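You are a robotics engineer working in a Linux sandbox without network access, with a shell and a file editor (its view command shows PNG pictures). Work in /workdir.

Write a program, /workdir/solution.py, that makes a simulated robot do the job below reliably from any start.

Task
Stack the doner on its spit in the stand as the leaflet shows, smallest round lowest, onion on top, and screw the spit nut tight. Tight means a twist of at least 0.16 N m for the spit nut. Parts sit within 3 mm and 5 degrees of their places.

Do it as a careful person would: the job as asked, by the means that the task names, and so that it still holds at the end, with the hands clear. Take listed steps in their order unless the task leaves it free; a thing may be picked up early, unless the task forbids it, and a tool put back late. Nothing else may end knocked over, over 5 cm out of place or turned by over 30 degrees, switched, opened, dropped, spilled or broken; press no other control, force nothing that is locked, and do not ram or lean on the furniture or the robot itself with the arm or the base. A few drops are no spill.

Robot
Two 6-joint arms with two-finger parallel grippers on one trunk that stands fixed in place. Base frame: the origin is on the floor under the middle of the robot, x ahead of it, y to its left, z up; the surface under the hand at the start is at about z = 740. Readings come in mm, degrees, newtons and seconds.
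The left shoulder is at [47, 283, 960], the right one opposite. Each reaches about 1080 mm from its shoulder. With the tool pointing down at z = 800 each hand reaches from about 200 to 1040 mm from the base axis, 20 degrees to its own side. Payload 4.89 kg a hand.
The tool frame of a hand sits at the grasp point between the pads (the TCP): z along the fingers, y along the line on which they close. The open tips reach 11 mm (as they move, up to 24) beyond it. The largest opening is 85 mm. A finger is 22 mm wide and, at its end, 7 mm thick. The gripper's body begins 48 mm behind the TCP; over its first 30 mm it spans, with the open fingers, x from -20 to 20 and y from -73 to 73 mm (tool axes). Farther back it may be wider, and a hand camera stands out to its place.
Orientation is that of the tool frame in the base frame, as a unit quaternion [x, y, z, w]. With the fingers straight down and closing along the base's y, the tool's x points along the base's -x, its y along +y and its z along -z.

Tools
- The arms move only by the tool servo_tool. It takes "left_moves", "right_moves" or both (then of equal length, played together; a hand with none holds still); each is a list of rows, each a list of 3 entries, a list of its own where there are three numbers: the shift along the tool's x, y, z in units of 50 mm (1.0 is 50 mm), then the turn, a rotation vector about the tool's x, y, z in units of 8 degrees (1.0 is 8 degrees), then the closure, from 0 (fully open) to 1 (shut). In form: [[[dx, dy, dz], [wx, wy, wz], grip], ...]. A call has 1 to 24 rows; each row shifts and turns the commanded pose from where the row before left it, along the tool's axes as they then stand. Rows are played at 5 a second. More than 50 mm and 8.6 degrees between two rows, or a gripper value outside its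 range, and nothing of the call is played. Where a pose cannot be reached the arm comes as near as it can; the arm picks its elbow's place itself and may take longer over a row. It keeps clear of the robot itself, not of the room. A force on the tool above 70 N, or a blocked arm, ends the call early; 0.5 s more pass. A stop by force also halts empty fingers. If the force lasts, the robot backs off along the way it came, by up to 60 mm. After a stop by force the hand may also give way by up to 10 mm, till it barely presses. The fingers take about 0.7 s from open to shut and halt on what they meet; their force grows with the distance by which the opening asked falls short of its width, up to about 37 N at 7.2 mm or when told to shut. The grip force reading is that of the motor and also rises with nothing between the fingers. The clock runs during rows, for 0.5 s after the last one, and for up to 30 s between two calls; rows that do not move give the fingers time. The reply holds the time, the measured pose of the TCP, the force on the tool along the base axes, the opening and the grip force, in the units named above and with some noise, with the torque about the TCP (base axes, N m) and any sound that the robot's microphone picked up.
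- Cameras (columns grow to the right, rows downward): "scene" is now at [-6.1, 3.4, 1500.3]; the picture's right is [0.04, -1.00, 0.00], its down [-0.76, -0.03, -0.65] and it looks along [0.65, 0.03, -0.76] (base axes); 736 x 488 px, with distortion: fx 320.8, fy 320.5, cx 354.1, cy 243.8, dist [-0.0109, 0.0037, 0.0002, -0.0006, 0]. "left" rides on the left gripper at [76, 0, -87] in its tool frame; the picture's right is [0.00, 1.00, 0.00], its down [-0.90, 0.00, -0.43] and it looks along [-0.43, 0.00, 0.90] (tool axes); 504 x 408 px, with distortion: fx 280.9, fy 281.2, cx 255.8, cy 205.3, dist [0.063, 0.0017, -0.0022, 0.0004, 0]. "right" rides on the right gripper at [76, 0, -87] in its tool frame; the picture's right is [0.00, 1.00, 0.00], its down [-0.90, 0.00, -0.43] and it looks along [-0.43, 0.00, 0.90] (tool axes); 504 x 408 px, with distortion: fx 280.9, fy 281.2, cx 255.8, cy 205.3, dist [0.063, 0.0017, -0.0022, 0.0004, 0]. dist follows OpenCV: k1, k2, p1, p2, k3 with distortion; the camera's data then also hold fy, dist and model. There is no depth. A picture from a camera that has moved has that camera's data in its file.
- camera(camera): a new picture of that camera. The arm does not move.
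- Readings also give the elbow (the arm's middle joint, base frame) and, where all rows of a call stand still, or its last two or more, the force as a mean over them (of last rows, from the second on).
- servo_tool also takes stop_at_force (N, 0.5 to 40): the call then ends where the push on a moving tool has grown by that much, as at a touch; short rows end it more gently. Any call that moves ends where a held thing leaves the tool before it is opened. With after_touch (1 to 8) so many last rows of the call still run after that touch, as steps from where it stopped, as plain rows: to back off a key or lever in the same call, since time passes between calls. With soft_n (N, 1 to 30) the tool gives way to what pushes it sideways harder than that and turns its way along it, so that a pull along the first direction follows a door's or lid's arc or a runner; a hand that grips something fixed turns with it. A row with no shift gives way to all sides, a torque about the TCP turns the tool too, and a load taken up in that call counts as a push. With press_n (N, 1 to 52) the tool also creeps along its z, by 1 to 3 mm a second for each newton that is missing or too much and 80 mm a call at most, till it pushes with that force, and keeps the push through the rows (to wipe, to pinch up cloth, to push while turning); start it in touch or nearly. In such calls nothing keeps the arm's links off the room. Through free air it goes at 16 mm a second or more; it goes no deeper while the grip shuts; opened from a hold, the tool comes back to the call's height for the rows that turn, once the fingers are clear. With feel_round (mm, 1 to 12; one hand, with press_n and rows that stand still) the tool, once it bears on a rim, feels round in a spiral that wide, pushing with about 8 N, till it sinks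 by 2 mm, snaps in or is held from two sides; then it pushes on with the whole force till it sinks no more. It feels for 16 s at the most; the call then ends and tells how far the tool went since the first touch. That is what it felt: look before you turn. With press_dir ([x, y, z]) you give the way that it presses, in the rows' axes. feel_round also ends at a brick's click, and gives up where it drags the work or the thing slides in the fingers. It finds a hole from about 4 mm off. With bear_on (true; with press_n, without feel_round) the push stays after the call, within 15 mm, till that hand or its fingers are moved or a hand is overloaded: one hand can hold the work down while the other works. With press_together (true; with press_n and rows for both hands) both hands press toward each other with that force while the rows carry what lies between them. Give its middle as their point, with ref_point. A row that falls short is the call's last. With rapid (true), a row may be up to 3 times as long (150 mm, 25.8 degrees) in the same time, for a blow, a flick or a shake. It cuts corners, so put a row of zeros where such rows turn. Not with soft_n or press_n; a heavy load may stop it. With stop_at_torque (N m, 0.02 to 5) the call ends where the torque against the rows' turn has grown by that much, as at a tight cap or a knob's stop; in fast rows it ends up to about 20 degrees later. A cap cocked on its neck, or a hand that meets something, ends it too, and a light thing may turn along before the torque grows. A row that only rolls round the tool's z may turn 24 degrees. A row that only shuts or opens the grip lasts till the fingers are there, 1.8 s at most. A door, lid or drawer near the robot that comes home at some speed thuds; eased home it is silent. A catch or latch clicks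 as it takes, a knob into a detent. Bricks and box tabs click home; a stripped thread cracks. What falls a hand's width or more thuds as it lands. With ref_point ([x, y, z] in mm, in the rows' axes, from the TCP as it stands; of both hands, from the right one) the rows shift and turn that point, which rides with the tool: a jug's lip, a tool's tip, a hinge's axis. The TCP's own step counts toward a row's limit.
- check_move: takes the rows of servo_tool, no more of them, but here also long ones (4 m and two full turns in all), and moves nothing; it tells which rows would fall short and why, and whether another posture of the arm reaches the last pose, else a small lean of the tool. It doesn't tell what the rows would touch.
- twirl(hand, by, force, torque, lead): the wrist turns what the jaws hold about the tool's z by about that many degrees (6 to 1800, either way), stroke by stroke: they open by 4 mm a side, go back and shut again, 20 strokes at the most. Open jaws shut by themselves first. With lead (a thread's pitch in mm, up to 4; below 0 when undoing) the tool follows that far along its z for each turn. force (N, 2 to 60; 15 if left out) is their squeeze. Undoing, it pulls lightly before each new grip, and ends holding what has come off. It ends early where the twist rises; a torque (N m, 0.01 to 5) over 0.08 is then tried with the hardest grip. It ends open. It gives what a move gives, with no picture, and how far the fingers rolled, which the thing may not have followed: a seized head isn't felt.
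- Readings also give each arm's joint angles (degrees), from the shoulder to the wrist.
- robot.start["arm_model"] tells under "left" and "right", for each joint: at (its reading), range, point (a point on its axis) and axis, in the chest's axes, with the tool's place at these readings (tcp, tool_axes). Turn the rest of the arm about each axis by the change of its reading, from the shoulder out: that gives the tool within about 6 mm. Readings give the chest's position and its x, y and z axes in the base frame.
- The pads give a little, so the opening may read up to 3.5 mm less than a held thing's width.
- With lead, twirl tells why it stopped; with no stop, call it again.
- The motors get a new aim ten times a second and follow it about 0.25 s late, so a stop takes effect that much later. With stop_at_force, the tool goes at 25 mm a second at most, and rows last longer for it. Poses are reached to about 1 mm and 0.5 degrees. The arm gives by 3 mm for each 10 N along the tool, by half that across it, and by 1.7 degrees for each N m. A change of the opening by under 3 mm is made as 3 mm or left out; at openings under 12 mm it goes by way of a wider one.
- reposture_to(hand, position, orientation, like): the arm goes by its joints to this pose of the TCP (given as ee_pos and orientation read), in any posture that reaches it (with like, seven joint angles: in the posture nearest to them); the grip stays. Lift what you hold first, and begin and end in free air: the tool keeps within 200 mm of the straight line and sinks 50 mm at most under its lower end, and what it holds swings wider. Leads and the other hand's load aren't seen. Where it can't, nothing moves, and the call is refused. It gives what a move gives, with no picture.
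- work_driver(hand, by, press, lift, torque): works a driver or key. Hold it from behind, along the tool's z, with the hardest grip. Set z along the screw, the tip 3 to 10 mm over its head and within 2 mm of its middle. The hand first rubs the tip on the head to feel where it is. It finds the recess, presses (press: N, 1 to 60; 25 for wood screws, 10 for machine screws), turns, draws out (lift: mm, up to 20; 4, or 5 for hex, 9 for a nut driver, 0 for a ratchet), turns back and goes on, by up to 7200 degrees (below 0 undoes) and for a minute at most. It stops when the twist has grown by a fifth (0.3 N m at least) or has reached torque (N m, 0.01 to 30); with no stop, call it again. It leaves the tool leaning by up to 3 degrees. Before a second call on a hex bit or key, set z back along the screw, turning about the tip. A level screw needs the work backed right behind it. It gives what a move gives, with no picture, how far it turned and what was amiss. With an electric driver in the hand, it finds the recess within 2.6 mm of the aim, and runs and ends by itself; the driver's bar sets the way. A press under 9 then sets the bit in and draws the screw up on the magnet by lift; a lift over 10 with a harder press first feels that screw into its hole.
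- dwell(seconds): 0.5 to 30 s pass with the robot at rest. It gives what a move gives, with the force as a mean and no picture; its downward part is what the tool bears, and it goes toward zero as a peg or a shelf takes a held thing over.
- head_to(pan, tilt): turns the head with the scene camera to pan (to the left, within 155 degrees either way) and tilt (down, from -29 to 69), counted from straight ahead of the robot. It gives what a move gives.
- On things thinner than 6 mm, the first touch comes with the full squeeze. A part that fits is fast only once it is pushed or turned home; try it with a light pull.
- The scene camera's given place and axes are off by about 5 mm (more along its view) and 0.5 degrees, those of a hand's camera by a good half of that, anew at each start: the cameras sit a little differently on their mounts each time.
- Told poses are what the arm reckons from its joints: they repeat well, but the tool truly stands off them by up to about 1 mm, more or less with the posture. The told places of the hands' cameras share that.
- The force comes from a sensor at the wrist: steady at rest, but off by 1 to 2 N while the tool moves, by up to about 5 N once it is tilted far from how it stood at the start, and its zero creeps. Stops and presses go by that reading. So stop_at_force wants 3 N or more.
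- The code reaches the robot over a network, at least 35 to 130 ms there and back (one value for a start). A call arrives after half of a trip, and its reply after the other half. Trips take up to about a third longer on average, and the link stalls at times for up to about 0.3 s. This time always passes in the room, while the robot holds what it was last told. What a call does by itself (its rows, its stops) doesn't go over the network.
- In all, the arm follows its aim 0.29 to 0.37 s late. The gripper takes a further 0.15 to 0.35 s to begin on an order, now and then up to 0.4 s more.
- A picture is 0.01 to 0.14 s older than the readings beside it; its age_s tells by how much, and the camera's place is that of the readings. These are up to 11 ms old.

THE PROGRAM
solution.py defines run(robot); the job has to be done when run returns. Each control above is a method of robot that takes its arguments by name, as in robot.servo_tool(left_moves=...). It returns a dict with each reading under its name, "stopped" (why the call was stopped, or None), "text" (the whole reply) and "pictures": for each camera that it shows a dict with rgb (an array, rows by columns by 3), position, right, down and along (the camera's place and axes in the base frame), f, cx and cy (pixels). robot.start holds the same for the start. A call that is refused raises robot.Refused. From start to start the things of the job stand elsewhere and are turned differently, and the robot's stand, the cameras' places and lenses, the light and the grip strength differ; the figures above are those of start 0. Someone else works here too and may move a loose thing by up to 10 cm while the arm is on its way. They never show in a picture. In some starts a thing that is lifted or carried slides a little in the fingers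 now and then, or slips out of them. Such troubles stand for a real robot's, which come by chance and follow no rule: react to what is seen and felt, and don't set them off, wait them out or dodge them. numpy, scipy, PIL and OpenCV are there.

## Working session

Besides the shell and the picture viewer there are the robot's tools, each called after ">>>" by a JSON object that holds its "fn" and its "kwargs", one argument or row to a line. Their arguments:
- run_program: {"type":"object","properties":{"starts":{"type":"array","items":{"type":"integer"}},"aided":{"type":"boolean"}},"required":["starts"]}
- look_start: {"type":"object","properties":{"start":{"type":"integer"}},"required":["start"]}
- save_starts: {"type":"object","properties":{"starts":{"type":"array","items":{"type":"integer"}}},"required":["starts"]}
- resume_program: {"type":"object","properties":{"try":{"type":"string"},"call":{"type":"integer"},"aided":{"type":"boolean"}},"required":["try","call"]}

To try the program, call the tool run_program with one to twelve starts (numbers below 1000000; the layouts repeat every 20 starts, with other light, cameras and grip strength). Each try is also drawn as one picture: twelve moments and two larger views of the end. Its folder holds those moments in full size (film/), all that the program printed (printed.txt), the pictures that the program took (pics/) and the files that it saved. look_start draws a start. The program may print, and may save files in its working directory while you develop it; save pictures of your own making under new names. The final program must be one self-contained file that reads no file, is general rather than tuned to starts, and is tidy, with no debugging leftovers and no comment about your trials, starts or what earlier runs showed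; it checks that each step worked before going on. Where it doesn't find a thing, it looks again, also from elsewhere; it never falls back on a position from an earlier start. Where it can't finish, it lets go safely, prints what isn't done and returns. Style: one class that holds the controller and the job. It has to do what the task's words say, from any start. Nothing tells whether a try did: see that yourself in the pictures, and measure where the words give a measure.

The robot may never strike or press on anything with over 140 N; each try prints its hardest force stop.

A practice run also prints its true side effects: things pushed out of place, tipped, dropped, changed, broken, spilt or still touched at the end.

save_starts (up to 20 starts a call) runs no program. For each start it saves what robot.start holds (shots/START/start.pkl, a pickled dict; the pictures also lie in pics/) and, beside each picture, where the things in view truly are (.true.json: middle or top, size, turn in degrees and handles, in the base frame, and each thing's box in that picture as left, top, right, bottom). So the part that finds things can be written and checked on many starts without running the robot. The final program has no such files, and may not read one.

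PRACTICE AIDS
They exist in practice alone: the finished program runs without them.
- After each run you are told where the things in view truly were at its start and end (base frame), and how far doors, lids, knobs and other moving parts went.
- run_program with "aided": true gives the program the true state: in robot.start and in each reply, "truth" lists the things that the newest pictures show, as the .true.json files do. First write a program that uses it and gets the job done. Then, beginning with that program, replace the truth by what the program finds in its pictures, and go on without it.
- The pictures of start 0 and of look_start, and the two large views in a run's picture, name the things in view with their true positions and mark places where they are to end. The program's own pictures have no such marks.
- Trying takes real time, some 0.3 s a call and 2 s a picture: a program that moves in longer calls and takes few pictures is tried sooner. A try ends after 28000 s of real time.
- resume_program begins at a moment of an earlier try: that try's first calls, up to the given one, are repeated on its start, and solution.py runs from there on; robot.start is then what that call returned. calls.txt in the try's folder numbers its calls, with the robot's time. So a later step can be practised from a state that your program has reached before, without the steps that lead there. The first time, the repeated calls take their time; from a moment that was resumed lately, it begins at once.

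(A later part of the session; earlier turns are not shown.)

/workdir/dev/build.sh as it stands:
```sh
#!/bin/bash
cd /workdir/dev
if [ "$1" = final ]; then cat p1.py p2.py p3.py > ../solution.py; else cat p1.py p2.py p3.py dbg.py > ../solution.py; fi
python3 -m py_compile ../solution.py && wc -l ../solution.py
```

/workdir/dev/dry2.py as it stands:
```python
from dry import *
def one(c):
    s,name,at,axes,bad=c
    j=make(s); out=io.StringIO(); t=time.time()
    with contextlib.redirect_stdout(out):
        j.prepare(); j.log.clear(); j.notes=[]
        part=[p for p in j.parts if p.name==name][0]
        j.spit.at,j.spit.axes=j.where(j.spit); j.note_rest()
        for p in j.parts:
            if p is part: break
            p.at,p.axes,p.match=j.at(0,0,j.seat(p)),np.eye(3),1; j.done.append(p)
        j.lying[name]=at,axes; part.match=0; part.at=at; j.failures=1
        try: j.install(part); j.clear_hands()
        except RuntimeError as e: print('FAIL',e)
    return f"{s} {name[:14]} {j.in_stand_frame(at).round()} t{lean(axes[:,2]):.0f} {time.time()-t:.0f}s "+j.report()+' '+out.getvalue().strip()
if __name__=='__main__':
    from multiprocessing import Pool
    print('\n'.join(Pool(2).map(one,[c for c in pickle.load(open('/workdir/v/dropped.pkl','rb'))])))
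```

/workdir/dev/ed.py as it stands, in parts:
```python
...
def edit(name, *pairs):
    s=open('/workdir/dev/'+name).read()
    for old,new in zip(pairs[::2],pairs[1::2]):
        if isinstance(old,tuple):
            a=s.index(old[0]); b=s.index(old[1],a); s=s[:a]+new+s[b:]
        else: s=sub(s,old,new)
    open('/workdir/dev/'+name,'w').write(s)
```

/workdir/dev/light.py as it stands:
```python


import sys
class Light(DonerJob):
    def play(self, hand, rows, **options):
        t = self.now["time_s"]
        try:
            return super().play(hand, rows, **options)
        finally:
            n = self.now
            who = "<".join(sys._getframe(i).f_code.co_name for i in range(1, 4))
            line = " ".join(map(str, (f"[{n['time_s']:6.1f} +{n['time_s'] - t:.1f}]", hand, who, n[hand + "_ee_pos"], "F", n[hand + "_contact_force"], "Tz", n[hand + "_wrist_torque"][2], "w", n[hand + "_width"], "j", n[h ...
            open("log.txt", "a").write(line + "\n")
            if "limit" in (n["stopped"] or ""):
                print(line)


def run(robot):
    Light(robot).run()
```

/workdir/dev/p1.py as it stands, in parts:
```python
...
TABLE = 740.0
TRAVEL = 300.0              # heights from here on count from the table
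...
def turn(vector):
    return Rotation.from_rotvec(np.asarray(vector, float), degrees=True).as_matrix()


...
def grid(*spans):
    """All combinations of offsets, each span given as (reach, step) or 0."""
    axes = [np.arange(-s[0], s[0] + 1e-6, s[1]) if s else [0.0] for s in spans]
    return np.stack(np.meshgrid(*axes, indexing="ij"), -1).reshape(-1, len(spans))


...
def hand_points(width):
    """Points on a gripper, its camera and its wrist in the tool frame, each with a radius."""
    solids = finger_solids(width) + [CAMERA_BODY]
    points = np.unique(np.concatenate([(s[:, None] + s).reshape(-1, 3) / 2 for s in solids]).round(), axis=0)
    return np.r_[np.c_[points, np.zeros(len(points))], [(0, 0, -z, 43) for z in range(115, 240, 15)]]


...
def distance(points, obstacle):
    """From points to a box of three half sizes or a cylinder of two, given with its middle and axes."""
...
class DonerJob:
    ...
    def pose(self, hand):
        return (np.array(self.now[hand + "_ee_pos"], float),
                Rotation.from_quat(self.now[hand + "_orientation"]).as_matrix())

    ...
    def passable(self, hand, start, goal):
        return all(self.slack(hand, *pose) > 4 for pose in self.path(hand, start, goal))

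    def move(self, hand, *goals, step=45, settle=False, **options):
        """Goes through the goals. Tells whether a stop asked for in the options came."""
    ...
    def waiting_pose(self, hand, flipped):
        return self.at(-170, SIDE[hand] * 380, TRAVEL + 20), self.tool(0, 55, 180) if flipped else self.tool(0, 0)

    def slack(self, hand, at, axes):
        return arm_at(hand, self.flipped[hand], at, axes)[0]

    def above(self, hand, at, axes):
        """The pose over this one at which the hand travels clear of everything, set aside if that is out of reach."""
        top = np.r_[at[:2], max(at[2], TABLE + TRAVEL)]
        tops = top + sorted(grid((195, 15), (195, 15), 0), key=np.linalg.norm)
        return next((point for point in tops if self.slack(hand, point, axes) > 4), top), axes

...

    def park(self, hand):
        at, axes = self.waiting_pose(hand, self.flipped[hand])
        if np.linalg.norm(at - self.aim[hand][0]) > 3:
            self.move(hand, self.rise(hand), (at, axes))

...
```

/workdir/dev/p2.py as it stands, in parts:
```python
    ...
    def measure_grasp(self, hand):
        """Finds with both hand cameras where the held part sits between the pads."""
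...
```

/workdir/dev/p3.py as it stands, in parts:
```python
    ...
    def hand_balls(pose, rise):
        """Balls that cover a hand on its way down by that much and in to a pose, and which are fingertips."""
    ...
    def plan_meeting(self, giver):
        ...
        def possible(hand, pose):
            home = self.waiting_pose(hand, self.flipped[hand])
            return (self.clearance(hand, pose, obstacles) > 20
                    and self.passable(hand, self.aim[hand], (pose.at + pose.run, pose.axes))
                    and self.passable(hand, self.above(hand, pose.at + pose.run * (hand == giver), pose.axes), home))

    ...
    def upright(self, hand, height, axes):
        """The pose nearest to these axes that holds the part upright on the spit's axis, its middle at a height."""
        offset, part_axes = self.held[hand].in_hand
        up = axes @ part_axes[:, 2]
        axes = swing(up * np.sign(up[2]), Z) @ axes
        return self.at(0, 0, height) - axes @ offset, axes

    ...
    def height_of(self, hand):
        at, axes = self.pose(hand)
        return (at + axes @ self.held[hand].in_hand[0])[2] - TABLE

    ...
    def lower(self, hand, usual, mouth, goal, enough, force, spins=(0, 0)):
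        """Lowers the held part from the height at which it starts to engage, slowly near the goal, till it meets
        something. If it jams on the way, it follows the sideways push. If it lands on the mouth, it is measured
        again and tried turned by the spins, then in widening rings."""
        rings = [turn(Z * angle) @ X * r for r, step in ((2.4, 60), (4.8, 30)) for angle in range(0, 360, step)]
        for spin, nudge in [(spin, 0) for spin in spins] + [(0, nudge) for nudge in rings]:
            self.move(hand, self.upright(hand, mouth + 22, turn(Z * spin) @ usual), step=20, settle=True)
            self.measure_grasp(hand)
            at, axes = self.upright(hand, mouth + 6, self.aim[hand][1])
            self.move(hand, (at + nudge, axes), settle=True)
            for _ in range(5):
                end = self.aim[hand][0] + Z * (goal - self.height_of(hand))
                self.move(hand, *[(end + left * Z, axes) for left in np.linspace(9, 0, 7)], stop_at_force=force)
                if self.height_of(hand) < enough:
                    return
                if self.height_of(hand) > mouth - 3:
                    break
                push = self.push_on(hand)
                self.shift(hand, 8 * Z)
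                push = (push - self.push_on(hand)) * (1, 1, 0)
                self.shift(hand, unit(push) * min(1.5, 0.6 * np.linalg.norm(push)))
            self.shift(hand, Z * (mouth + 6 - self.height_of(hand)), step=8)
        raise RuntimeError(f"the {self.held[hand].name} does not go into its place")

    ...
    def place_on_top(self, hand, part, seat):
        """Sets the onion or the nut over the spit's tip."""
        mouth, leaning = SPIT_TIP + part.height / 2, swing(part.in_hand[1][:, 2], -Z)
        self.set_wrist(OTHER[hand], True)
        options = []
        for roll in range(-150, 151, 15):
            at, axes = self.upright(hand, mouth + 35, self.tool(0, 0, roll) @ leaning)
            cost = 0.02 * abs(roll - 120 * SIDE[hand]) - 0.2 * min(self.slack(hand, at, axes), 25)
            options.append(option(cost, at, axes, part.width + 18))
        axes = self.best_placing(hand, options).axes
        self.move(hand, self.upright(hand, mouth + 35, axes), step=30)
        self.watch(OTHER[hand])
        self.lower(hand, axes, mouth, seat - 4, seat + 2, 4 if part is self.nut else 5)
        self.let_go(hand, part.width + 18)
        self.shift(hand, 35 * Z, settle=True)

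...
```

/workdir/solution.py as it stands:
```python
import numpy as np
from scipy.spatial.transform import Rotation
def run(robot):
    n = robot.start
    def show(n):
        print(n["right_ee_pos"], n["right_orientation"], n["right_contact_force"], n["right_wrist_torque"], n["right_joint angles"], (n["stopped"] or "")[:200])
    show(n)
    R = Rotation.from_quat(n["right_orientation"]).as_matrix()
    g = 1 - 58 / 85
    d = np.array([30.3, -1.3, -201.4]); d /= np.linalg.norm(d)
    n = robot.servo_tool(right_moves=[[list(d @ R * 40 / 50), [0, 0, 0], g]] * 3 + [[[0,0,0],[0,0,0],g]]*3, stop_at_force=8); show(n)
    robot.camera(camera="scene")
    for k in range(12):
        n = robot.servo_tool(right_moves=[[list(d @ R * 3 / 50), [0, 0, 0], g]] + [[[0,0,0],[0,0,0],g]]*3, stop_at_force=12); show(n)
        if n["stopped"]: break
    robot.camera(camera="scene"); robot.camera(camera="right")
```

View /workdir/v/a.png

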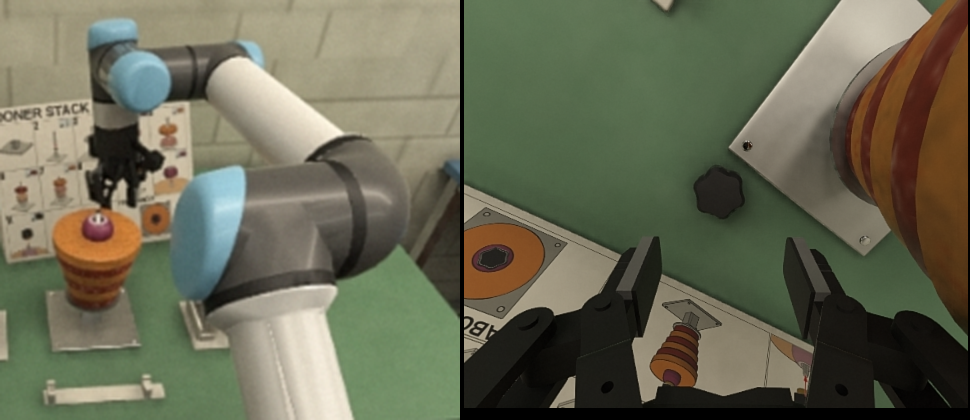

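```bash
cd /workdir/dev; ./build.sh final; cd ..; python3 -c "
from solution import *
R=Rotation.from_quat([-0.285,0.955,-0.023,-0.082]).as_matrix()
for at in ([872.2,-274.3,910.8],[876,-276,880],[883.3,-277.1,837.8],[871.7,-281.2,769.1]):
  P=hand_points(58); W=P[:,:3]@R.T+at
  for name,c,h in (('top',929,(74,11)),('onion',953,(27,13)),('spit',865,(6,117))):
    d=distance(W,(np.array([764,-210,c]),np.eye(3),h))-P[:,3]
    print(at,name,d.min().round(1),P[d.argmin()])
"; grep -h "descend" runs/03[35]*/log.txt | grep -c . ;  grep -h "descend" runs/03[35]*/log.txt | grep stopped | cut -c1-150; grep -l "hand's way" runs/*/printed.txt
```

```text
1497 ../solution.py
[872.2, -274.3, 910.8] top -0.0 [ 14.  60. -27.   0.]
[872.2, -274.3, 910.8] onion 43.3 [ 14.  60. -27.   0.]
[872.2, -274.3, 910.8] spit 64.3 [ 14.  60. -27.   0.]
[876, -276, 880] top 0.6 [ 14.  64. -53.   0.]
[876, -276, 880] onion 47.9 [ 14.  64. -53.   0.]
[876, -276, 880] spit 68.5 [ 14.  60. -27.   0.]
[883.3, -277.1, 837.8] top 8.4 [ 14.  68. -78.   0.]
[883.3, -277.1, 837.8] onion 59.9 [ 14.  68. -78.   0.]
[883.3, -277.1, 837.8] spit 75.8 [ 14.  60. -27.   0.]
[871.7, -281.2, 769.1] top 24.3 [   0.    0. -145.   43.]
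[871.7, -281.2, 769.1] onion 73.2 [   0.    0. -160.   43.]
[871.7, -281.2, 769.1] spit 65.6 [ 14.  68. -78.   0.]
174
[ 697.1 +11.9] right play<move<descend [870.0, -281.6, 769.4] F [0.5, 0.1, 0.0] Tz 0.0 w 40.8 j -23.3 stopped in row 7 (right hand): the force on the 
[ 735.5 +6.4] right play<move<descend [872.2, -274.3, 910.8] F [0.7, -0.1, 0.0] Tz -0.01 w 58.4 j -30.6 stopped in row 4 (right hand): the force on th
runs/034_start5434/printed.txt
runs/035_start5434/printed.txt
```

```bash
cd /workdir/dev; for p in p1 p2 p3; do cp $p.py $p.bak34; done; cat ed.py; grep -n "rise(\|above(\|hand_balls" p1.py p2.py p3.py
```

```text
def sub(s, old, new):
    assert s.count(old) == 1, (s.count(old), old)
    return s.replace(old, new)
def edit(name, *pairs):
    s=open('/workdir/dev/'+name).read()
    for old,new in zip(pairs[::2],pairs[1::2]):
        if isinstance(old,tuple):
            a=s.index(old[0]); b=s.index(old[1],a); s=s[:a]+new+s[b:]
        else: s=sub(s,old,new)
    open('/workdir/dev/'+name,'w').write(s)
p1.py:348:    def above(self, hand, at, axes):
p1.py:354:    def rise(self, hand):
p1.py:355:        return self.above(hand, *self.aim[hand])
p1.py:359:        self.move(hand, self.rise(hand), self.above(hand, at, axes), (at, axes), **options)
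p1.py:363:        self.move(hand, self.rise(hand), self.above(hand, at, axes))
p1.py:369:            self.move(hand, self.rise(hand), (at, axes))
p2.py:41:        self.move(hand, self.rise(hand), (self.at(-120, SIDE[hand] * 60, TRAVEL), self.aim[hand][1]))
p3.py:20:    def hand_balls(pose, rise):
p3.py:34:        balls, tips = self.hand_balls(pose, max(TABLE + TRAVEL - (pose.at + pose.run)[2], 0))
p3.py:130:                balls = self.hand_balls(grasp, 0)[0]
p3.py:140:                    and self.passable(hand, self.above(hand, pose.at + pose.run * (hand == giver), pose.axes), home))
p3.py:156:            self.move(hand, self.rise(hand), step=20)
p3.py:202:        self.move(hand, self.rise(hand), step=25)
p3.py:228:        self.move(hand, self.rise(hand), step=25)
p3.py:368:        self.move(hand, self.rise(hand), step=20)
p3.py:469:        self.move(hand, self.rise(hand))
```

```bash
cd /workdir/dev; python3 - <<'E'
from ed import *
edit('p1.py',
("    def above(self, hand, at, axes):", "    def park(self, hand):"),
'''    def way_up(self, hand, at, axes):
        """Poses from this one to the height at which the hand travels clear of everything: straight up as far as
        the arm reaches, then aside."""
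        top = np.r_[at[:2], max(at[2], TABLE + TRAVEL)]
        if self.slack(hand, top, axes) > 4:
            return [(top, axes)]
        choices = (np.linspace(top, at, 20), at), (top + sorted(grid((195, 15), (195, 15), 0), key=np.linalg.norm), top)
        return [(next((point for point in points if self.slack(hand, point, axes) > 4), otherwise), axes)
                for points, otherwise in choices]

    def rise(self, hand, *goals, **options):
        """Goes up, and on through the goals."""
        self.move(hand, *self.way_up(hand, *self.aim[hand]), *goals, **options)

    def travel(self, hand, at, axes, **options):
        """Goes up, across and down to a pose."""
        self.rise(hand, *self.way_up(hand, at, axes)[::-1], (at, axes), **options)

    def descend(self, hand, at, axes, force):
        """Goes up and across, and feels its way down to a pose. Tells whether it met something."""
        top, *lower = self.way_up(hand, at, axes)[::-1]
        self.rise(hand, top)
        return self.move(hand, *lower, (at, axes), settle=True, stop_at_force=force)

''',
"self.move(hand, self.rise(hand), (at, axes))", "self.rise(hand, (at, axes))")
edit('p2.py', "self.move(hand, self.rise(hand), (self.at(-120", "self.rise(hand, (self.at(-120")
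s=open('p3.py').read()
s=s.replace("self.move(hand, self.rise(hand), step=","self.rise(hand, step=").replace("self.move(hand, self.rise(hand))","self.rise(hand)")
open('p3.py','w').write(s)
edit('p3.py',
'''    def hand_balls(pose, rise):
        """Balls that cover a hand on its way down by that much and in to a pose, and which are fingertips."""
        offsets = np.r_[np.outer((0, 1 / 3, 2 / 3, 1), pose.run), pose.run + np.outer((0.15, 0.4, 0.7, 1), rise * Z)]
        stops = [(hand_points(round(pose.opening)), offset) for offset in offsets]
        stops.append((hand_points(round(pose.width)), 0))
        points = np.concatenate([points for points, _ in stops])
        path = np.concatenate([points[:, :3] @ pose.axes.T + pose.at + offset for points, offset in stops])
''',
'''    def hand_balls(pose, way_up=()):
        """Balls that cover a hand as it comes down that way and in to a pose, and which are fingertips."""
        places = pose.at + np.outer((0, 1 / 3, 2 / 3, 1), pose.run)
        for corner, _ in way_up:
            places = np.r_[places, places[-1] + np.outer((0.15, 0.4, 0.7, 1), corner - places[-1])]
        stops = [(hand_points(round(pose.opening)), at) for at in places] + [(hand_points(round(pose.width)), pose.at)]
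        points = np.concatenate([points for points, _ in stops])
        path = np.concatenate([points[:, :3] @ pose.axes.T + at for points, at in stops])
''',
"self.hand_balls(pose, max(TABLE + TRAVEL - (pose.at + pose.run)[2], 0))",
"self.hand_balls(pose, self.way_up(hand, pose.at + pose.run, pose.axes))",
"self.hand_balls(grasp, 0)[0]", "self.hand_balls(grasp)[0]",
'''            home = self.waiting_pose(hand, self.flipped[hand])
''',
'''            top = self.way_up(hand, pose.at + pose.run * (hand == giver), pose.axes)[-1]
''',
"self.passable(hand, self.above(hand, pose.at + pose.run * (hand == giver), pose.axes), home))",
"self.passable(hand, top, self.waiting_pose(hand, self.flipped[hand])))",
('''        """Lowers the held part from the height''', '''                if self.height_of(hand) > mouth - 3:'''),
'''        """Lowers the held part from the height at which it starts to engage, slowly near the goal, till it meets
        something. If it jams on the way, it follows the sideways push. If it lands on the mouth, it is measured
        again and tried turned by the spins, then in rings. Its depth is told by sight, or by earlier landings."""
        rings = [turn(Z * angle) @ X * radius for radius, step in ((2.4, 60), (0, 360), (4.8, 30))
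                 for angle in range(0, 360, step)]
        highest = -np.inf
        for spin, nudge in [(spin, 0) for spin in spins] + [(0, nudge) for nudge in rings]:
            self.move(hand, self.upright(hand, mouth + 22, turn(Z * spin) @ usual), step=20, settle=True)
            self.measure_grasp(hand)
            at, axes = self.upright(hand, mouth + 6, self.aim[hand][1])
            self.move(hand, (at + nudge, axes), settle=True)
            for _ in range(5):
                end = self.aim[hand][0] + Z * (goal - self.height_of(hand))
                self.move(hand, *[(end + left * Z, axes) for left in np.linspace(9, 0, 7)], stop_at_force=force)
                landing = self.pose(hand)[0][2]
                if self.height_of(hand) < enough or highest - landing > mouth - enough + 1:
                    return
                highest = max(highest, landing)
''',
'''        self.lower(hand, axes, mouth, seat - 4, seat + 2, 4 if part is self.nut else 5)
''',
'''        self.lower(hand, axes, mouth, seat - 4, min(seat + 5, mouth - 2), 4 if part is self.nut else 5)
''')
E
./build.sh final; awk 'length>120' ../solution.py; grep -n -B3 "choosing poses" ../solution.py; sed -n 1,40p dry3.py; python3 -m pyflakes ../solution.py
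```

```text
1508 ../solution.py
964-        return True
965-
966-
967:    # ------------------------------------------------------------------ choosing poses
from dry import *
import dry2
def case(k):
    r=np.random.default_rng(k); s=int(r.integers(20)); j=make(s)
    with contextlib.redirect_stdout(io.StringIO()): j.prepare()
    j.spit.at,j.spit.axes=j.where(j.spit); j.note_rest()
    part=j.parts[[0,1,2,3,4,5,5,6,6,7,8,8,9,9][k%14]]
    for p in j.parts:
        if p is part: break
        p.at,p.axes,p.match=j.at(0,0,j.seat(p)),np.eye(3),1; j.done.append(p)
    home=j.in_stand_frame(j.where(part)[0])
    while True:
        xy=home[:2]+r.normal(0,(90,130))+(-40*(part is not j.spit),0)
        if part is j.spit: tilt=94
        elif part.hole: tilt=r.choice([0,180,0,90]) if part is not j.plate else 0
        else: tilt=r.choice([0,180,180,r.uniform(50,130)])
        axes=turn(Z*r.uniform(0,360))@turn(X*tilt)@turn(Z*r.uniform(0,360)*(part is not j.spit))
        P=np.concatenate(part.solids+[part.points])@axes.T; at=j.at(*xy,-P[:,2].min()+.2+(1 if part in j.rounds else 0))
        if -255<xy[0]<90 and abs(xy[1])<600 and min(distance(P+at,o).min() for o in j.obstacles(part,at)[:-2])>0.1: return s,part.name,at,axes,False
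def one(k): return f'#{k} '+dry2.one(case(k))
if __name__=='__main__':
    from multiprocessing import Pool
    R=Pool(2).map(one,range(int(sys.argv[1]),int(sys.argv[2])))
    import re
    B=[r for r in R if '\n' in r or 'FAIL' in r or 'UPSIDE' in r or re.search(r' g-',r) or re.search(r' v[0-2]',r)]
    print(len(R),len(B)); print('\n'.join(B))
python3.13: No module named pyflakes
```

```bash
cd /workdir/dev; python3 - <<'E'
s=open('p2.py').read().rstrip('\n')+'\n'
open('p2.py','w').write(s)
s=open('p3.py').read().lstrip('\n')
open('p3.py','w').write('\n'+s)
E
./build.sh final; grep -n -B3 "choosing poses" ../solution.py; cat dry.py | head -90; grep -n "above\|rise\|hand_balls" dry*.py; nproc
```

```text
1507 ../solution.py
963-        part.at, part.axes, part.match = guess.at, guess.axes, share
964-        return True
965-
966:    # ------------------------------------------------------------------ choosing poses
from off import *
import collections, traceback, io, contextlib
NAMES={'spit':'doner spit','nut':'spit nut'}
class Dry(DonerJob):
    def setup(self,s):
        self.T,self.o,self.y=truth(s); self.log=collections.defaultdict(lambda:[999,999]); self.cur=None
        self.w=dict.fromkeys(SIDE,0); self.notes=[]; self.rows=0; self.lying={}
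    def pose(self,h): return self.aim[h] if hasattr(self,'aim') else DonerJob.pose(self,h)
    def true(self,p):
        n=[k for k in self.T if k==NAMES.get(p.name,p.name) or (p.name in k and p.name in('plate','onion'))][0]
        return np.array(self.T[n]['centre'],float)
    def play(self,hand,rows,**o):
        who=[sys._getframe(i).f_code.co_name for i in range(1,6)]; who=[w for w in who if w not in('move','shift','rest','grip','travel','let_go','park','approach')][0]
        ln=[sys._getframe(i).f_lineno for i in range(1,6) if sys._getframe(i).f_code.co_name==who][0] if who=='hand_over' else ''
        at,axes=self.aim[hand]; p=self.cur or self.spit
        obs=self.obstacles(p,self.at(300,0,0))[:-2]
        other=hand_boxes(*self.aim[OTHER[hand]],max(self.opening[OTHER[hand]],self.w[OTHER[hand]]))
        oarm=arm_at(OTHER[hand],self.flipped[OTHER[hand]],*self.aim[OTHER[hand]])[1]
        width=max(self.opening[hand],self.w[hand])
        for shift,spin in rows:
            self.rows+=1
            at,axes=at+axes@shift,axes@turn(spin)
            sl,arm=arm_at(hand,self.flipped[hand],at,axes); pts=hand_points(round(width))
            B=np.r_[np.c_[pts[:,:3]@axes.T+at,pts[:,3]],arm]
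            gap=min((distance(B[:,:3],ob)-B[:,3]).min() for ob in obs+other)
            gap=min(gap,(np.linalg.norm(B[:,None,:3]-oarm[:,:3],axis=2)-B[:,None,3]-50).min())
            h=self.held[hand]
            if h and who not in('lower','place_disc','place_spit','place_on_top','pick_from_slot','pick_loose','take'):
                P=(np.concatenate(h.solids)@h.in_hand[1].T+h.in_hand[0])@axes.T+at
                gap=min(gap,min(distance(P,ob).min() for ob in obs))
            k=(p.name,who+str(ln),hand); self.log[k]=[min(self.log[k][0],sl),min(self.log[k][1],gap)]
        self.aim[hand]=(at,axes); self.now=dict(self.now); self.now[hand+'_width']=width; self.now[hand+'_finger_force']=10*(width>self.opening[hand]); self.now['stopped']=None; return False
    def set_wrist(self,hand,flipped):
        if self.flipped[hand]!=flipped:
            self.park(hand); self.flipped[hand]=flipped; self.aim[hand]=self.waiting_pose(hand,flipped)
    def look(self,c): return SimpleNamespace(at=np.zeros(3),hidden=0)
    def cover(self,*a): return 0
    def find_stand(self): self.origin,self.yaw=self.o,self.y
    def stand_in(self,v): return SimpleNamespace(at=self.o,axes=turn(Z*self.y))
    def solve_mount(self,h,v): return np.r_[self.o[:2],self.y]
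    def patches(self,v,p): return [self.where(p)[0]]
    def spit_in(self,v): return []
    def where(self,p):
        if p.name in self.lying: return self.lying[p.name]
        return self.true(p),(turn(Z*self.y)@turn(X*90) if p is self.spit else np.eye(3))
    def pose_in(self,views,p,at):
        self.notes.append(f'v{len(views)}'); return placed(p,*self.where(p),match=.9)
    def fit(self,*a): return .9
    def sweep(self,*a): return .9
    def find_rounds(self,v):
        for p in [self.plate]+self.rounds: p.at,p.axes,p.match=self.true(p),turn(Z*self.y)@turn(X*90),1
    def find_plate(self,v): pass
    def take(self,hand,part,grasp):
        self.w[hand]=min(grasp.width,self.opening[hand]); self.notes.append(f"{hand[0].upper()} g{getattr(grasp,'gap',0):.0f} t{lean(-grasp.axes[:,2]):.0f}"); super().take(hand,part,grasp)
    def plan_meeting(self,g):
        a,b=super().plan_meeting(g); B=self.hand_balls(b,0)[0]; self.notes.append(str(self.in_stand_frame(a.at+a.axes@self.held[g].in_hand[0]).round())+' hh%.0f'%min((distance(B[:,:3],o)-B[:,3]).min() for o in hand_boxes(a.at,a.axes,self.now[g+'_width']))); return a,b
    def let_go(self,hand,opening): self.w[hand]=0; super().let_go(hand,opening)
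    def measure_grasp(self,h):
        part,(at,axes)=self.held[h],self.pose(h); part.at,part.axes=at+axes@part.in_hand[0],axes@part.in_hand[1]
    def lower(self,hand,axes,mouth,goal,enough,force,*a):
        self.notes.append(f"h{np.degrees(np.arctan2(axes[1,2],axes[0,2]))-self.yaw:.0f} t{lean(-axes[:,2]):.0f} +{goal-self.seat(self.held[hand]):.0f}")
        super().lower(hand,axes,mouth,goal,enough,force)
        p=self.held[hand]; up=(self.aim[hand][1]@p.in_hand[1])[2,2]
        if up<.99 and not p.hole: self.notes.append(f'UPSIDE {up:.2f}')
    def sits_on_stack(self,p,h): p.at,p.axes,p.match=self.at(0,0,h),np.eye(3),1; return True
    def twist(self,hand): self.tw=getattr(self,'tw',0)+.15; return self.tw
    def wound(self,hand): return 0
    def wind(self,hand,a): self.w[hand]=42*(a<0)
    def spin(self,*a,**k): return True
    def install(self,p): self.cur=p; self.notes.append('|'+p.name[:1]); return super().install(p)
    def report(self):
        return ' '.join(self.notes)+''.join(f"\n     {k} slack {v[0]:.0f} gap {v[1]:.0f}" for k,v in self.log.items() if v[0]<3 or (v[1]<3 and not(k[1] in('take','pick_from_slot','pick_loose','place_spit','place_disc','place_on_top','lower','screw_nut') and v[1]>-4)))
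def make(s):
    j=Dry(SimpleNamespace(start=pickle.load(open(f'/workdir/shots/{s}/start.pkl','rb')),Refused=MemoryError)); j.setup(s); return j
def one(s):
    j=make(s); t=time.time(); out=io.StringIO()
    with contextlib.redirect_stdout(out):
        j.insist(j.prepare)
        for p in j.parts: j.insist(lambda: j.install(p),p); j.done.append(p)
        j.clear_hands()
    return f"{s} {j.o[:2].round()} {j.y:.0f} rows {j.rows} {time.time()-t:.0f}s "+j.report()+' '+out.getvalue().strip()
if __name__=='__main__':
    from multiprocessing import Pool
    print('\n'.join(Pool(2).map(one,[int(a) for a in sys.argv[1:]] or range(20))))
dry.py:56:        a,b=super().plan_meeting(g); B=self.hand_balls(b,0)[0]; self.notes.append(str(self.in_stand_frame(a.at+a.axes@self.held[g].in_hand[0]).round())+' hh%.0f'%min((distance(B[:,:3],o)-B[:,3]).min() for o in hand_boxes(a.at,a.axes,self.now[g+'_width']))); return a,b
2
```

```bash
cd /workdir/dev; sed -i 's/self.hand_balls(b,0)/self.hand_balls(b)/; s/'"'"'park'"'"','"'"'approach'"'"')/'"'"'park'"'"','"'"'rise'"'"')/' dry.py; time python3 dry.py 2>&1 | sed 's/|s.*|o/ |o/' | cut -c1-200
```

```text
0 [697. -28.] -4 rows 1391 3s  |o v5 R g12 t0 h-13 t0 +-4 |n v5 R g20 t10 h120 t10 +5 the nut took a twist of 0.30 N m
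1 [756.  22.] 7 rows 1432 3s  |o v5 R g12 t0 h35 t0 +-4 |n v5 R g30 t0 h11 t0 +5 the nut took a twist of 0.30 N m
2 [700. -72.] 6 rows 1431 3s  |o v5 R g12 t0 h27 t0 +-4 |n v5 R g29 t0 h-14 t0 +5 the nut took a twist of 0.30 N m
3 [678.   8.] 0 rows 1407 3s  |o v5 R g12 t0 h32 t0 +-4 |n v5 R g29 t0 h49 t0 +5 the nut took a twist of 0.30 N m
4 [690. -37.] -6 rows 1397 3s  |o v5 R g12 t0 h33 t0 +-4 |n v5 R g30 t0 h-16 t0 +5 the nut took a twist of 0.30 N m
5 [767.   4.] 0 rows 1420 3s  |o v5 R g12 t0 h53 t0 +-4 |n v5 R g18 t0 h124 t0 +5 the nut took a twist of 0.30 N m
6 [691. -79.] -7 rows 1430 3s  |o v5 R g12 t0 h146 t0 +-4 |n v5 R g27 t0 h108 t0 +5 the nut took a twist of 0.30 N m
7 [762.  74.] 3 rows 1443 3s  |o v5 R g11 t10 h-30 t10 +-4 |n v5 R g27 t10 h60 t10 +5 the nut took a twist of 0.30 N m
8 [638. -11.] 1 rows 1417 4s  |o v4 R g5 t10 h-60 t10 +-4 |n v5 R g29 t0 h-152 t0 +5 the nut took a twist of 0.30 N m
9 [754.  87.] 5 rows 1427 3s  |o v5 R g11 t10 h60 t10 +-4 |n v5 R g26 t10 h-30 t10 +5 the nut took a twist of 0.30 N m
10 [ 675. -184.] -3 rows 1424 3s  |o v5 R g12 t0 h164 t0 +-4 |n v5 R g20 t0 h-57 t0 +5 the nut took a twist of 0.30 N m
11 [635.  67.] 2 rows 1404 3s  |o v5 R g11 t10 h120 t10 +-4 |n v5 R g20 t0 h152 t0 +5 the nut took a twist of 0.30 N m
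12 [673.  66.] 2 rows 1434 3s  |o v5 R g12 t0 h64 t0 +-4 |n v5 R g30 t0 h45 t0 +5 the nut took a twist of 0.30 N m
13 [642.  12.] 7 rows 1429 3s  |o v5 R g12 t0 h-15 t0 +-4 |n v5 R g28 t0 h56 t0 +5 the nut took a twist of 0.30 N m
14 [ 764. -210.] -5 rows 1373 4s  |o v5 R g12 t0 h137 t0 +-4 |n v4 R g9 t10 h-60 t10 +5 the nut took a twist of 0.30 N m
15 [773. -51.] -5 rows 1400 3s  |o v5 R g12 t0 h178 t0 +-4 |n v5 R g23 t0 h-140 t0 +5 the nut took a twist of 0.30 N m
16 [643. -61.] -2 rows 1394 3s  |o v5 R g12 t0 h-7 t0 +-4 |n v5 R g25 t10 h120 t10 +5 the nut took a twist of 0.30 N m
17 [819. -42.] 5 rows 1400 3s  |o v5 R g11 t10 h60 t10 +-4 |n v5 R g27 t10 h60 t10 +5
     ('nut', 'clear_hands', 'right') slack -1 gap 57 the nut took a twist of 0.30 N m
18 [695.  38.] 3 rows 1398 3s  |o v5 R g12 t0 h55 t0 +-4 |n v5 R g27 t10 h105 t10 +5 the nut took a twist of 0.30 N m
19 [658.  32.] -1 rows 1417 3s  |o v5 R g12 t0 h-17 t0 +-4 |n v5 R g25 t20 h120 t20 +5 the nut took a twist of 0.30 N m
real	0m34.536s
user	1m2.252s
sys	0m0.087s
```

```bash
cd /workdir/dev; head -12 off.py; time python3 dry3.py 0 280 2>&1 | cut -c1-200 | head -70
```

```text
import pickle,json,glob,time,sys,os
exec(open('/workdir/dev/p1.py').read()+open('/workdir/dev/p2.py').read()+open('/workdir/dev/p3.py').read())
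np.set_printoptions(precision=2, suppress=True, linewidth=200)
def job(start): return DonerJob(SimpleNamespace(start=start))
def truth(s):
    T={}
    for c in ('scene','left','right'):
        for t in json.load(open(f'/workdir/shots/{s}/pics/000_{c}.true.json'))['things']: T[t['name']]=t
    d=np.subtract(T['medium chicken round']['centre'],T['small chicken round']['centre']); yaw=np.degrees(np.arctan2(-d[0],d[1]))
    return T,np.array(T['doner spit']['centre'])+turn(Z*yaw)@[180,9.5,-28],yaw
def old(j,f,cam,w=85):
    d=pickle.load(open(f,'rb')); p=d['pic']; now=dict(j.now)
280 11
#13 17 nut [-126. -267.   22.] t98 1s |n v5 R g12 t19 [-150.    0.  220.] hh-5 L g0 t55 h-60 t20 +5
     ('nut', 'take', 'left') slack 41 gap -7
     ('nut', 'hand_over1213', 'right') slack 37 gap -3
     ('nut', 'hand_over1214', 'right') slack 35 gap -4
     ('nut', 'clear_hands', 'right') slack -1 gap 57 the nut took a twist of 0.30 N m
#26 17 nut [-142. -260.   14.] t0 1s |n v5 R g26 t10 h60 t10 +5
     ('nut', 'clear_hands', 'right') slack -1 gap 57 the nut took a twist of 0.30 N m
#27 0 nut [-212. -128.   22.] t74 1s |n v5 R g27 t9 [-150.   -0.  220.] hh-2 L g0 t35 h60 t10 +5
     ('nut', 'take', 'left') slack 49 gap -7
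     ('nut', 'hand_over1213', 'right') slack 35 gap -4
     ('nut', 'hand_over1214', 'right') slack 35 gap -4 the nut took a twist of 0.30 N m
#124 17 nut [-179. -181.   12.] t180 5s |n v5 R g10 t0 [-110. -130.  270.] hh19 L g0 t90 h30 t20 +5
     ('nut', 'clear_hands', 'right') slack -1 gap 57 the nut took a twist of 0.30 N m
#139 8 nut [-243. -468.   12.] t180 4s |n v5 R g10 t0 [-110. -130.  270.] hh21 L g0 t90 h-30 t0 +5
     ('nut', 'views_around', 'right') slack -2 gap -21 the nut took a twist of 0.30 N m
#184 7 small lamb rou [-63. 510.  11.] t180 1s |s v5 L g33 t45 [-150.   -0.  220.] hh5 R g0 t90 h10 t90 +8
     ('small lamb round', 'hand_over1213', 'left') slack 26 gap 2 
#208 17 nut [-198. -528.   22.] t72 1s |n v5 R g17 t52 h60 t20 +5
     ('nut', 'clear_hands', 'right') slack -1 gap 57 the nut took a twist of 0.30 N m
#223 6 nut [-249. -446.   22.] t75 1s |n v5 R g25 t26 [-150.    0.  220.] hh-3 L g0 t55 h-30 t0 +5
     ('nut', 'views_around', 'right') slack -3 gap -39 the nut took a twist of 0.30 N m
#249 14 onion [  11. -122.   28.] t80 1s |o v5 R g24 t11 [-150.   -0.  220.] hh-6 L g0 t45 h-60 t30 +-4
     ('onion', 'take', 'left') slack 44 gap -6 
#252 16 spit [-212.  105.   14.] t94 1s |s v5 L g1 t34 h0 t60 +-5
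     ('spit', 'descend', 'left') slack -3 gap 1
     ('spit', 'place_spit', 'left') slack -4 gap 23 
#266 7 spit [-164.  -58.   14.] t94 1s |s v5 R g-0 t34 h-0 t60 +-5 
real	3m19.634s
user	6m11.902s
sys	0m0.226s
```

```bash
cd /workdir/dev; mkdir -p /tmp/old; for f in dry.py dry2.py dry3.py; do cp $f /tmp/old/; done; sed 's#/p1.py#/p1.bak34#; s#/p2.py#/p2.bak34#; s#/p3.py#/p3.bak34#' off.py > /tmp/old/off.py; cd /tmp/old; sed -i 's/self.hand_balls(b)/self.hand_balls(b,0)/' dry.py; for k in 26 139 223 252; do python3 dry3.py $k $((k+1)) | cut -c1-200; done
```

```text
1 1
#26 17 nut [-142. -260.   14.] t0 1s |n v5 R g26 t10 h60 t10 +5
     ('nut', 'clear_hands', 'right') slack -1 gap 57 the nut took a twist of 0.30 N m
1 1
#139 8 nut [-243. -468.   12.] t180 4s |n v5 R g10 t0 [-110. -130.  270.] hh21 L g0 t90 h-30 t0 +5
     ('nut', 'views_around', 'right') slack -2 gap -21 the nut took a twist of 0.30 N m
1 1
#223 6 nut [-249. -446.   22.] t75 1s |n v5 R g25 t26 [-150.    0.  220.] hh-3 L g0 t55 h-30 t0 +5
     ('nut', 'views_around', 'right') slack -3 gap -39 the nut took a twist of 0.30 N m
1 1
#252 16 spit [-212.  105.   14.] t94 1s |s v5 L g1 t34 h0 t60 +-5
     ('spit', 'descend', 'left') slack -3 gap 1
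     ('spit', 'place_spit', 'left') slack -4 gap 23 
```

```bash
cd /workdir/dev; cat p1.py p2.py p3.py light.py > ../solution.py; python3 -m py_compile ../solution.py
```

```text
(no output)
```

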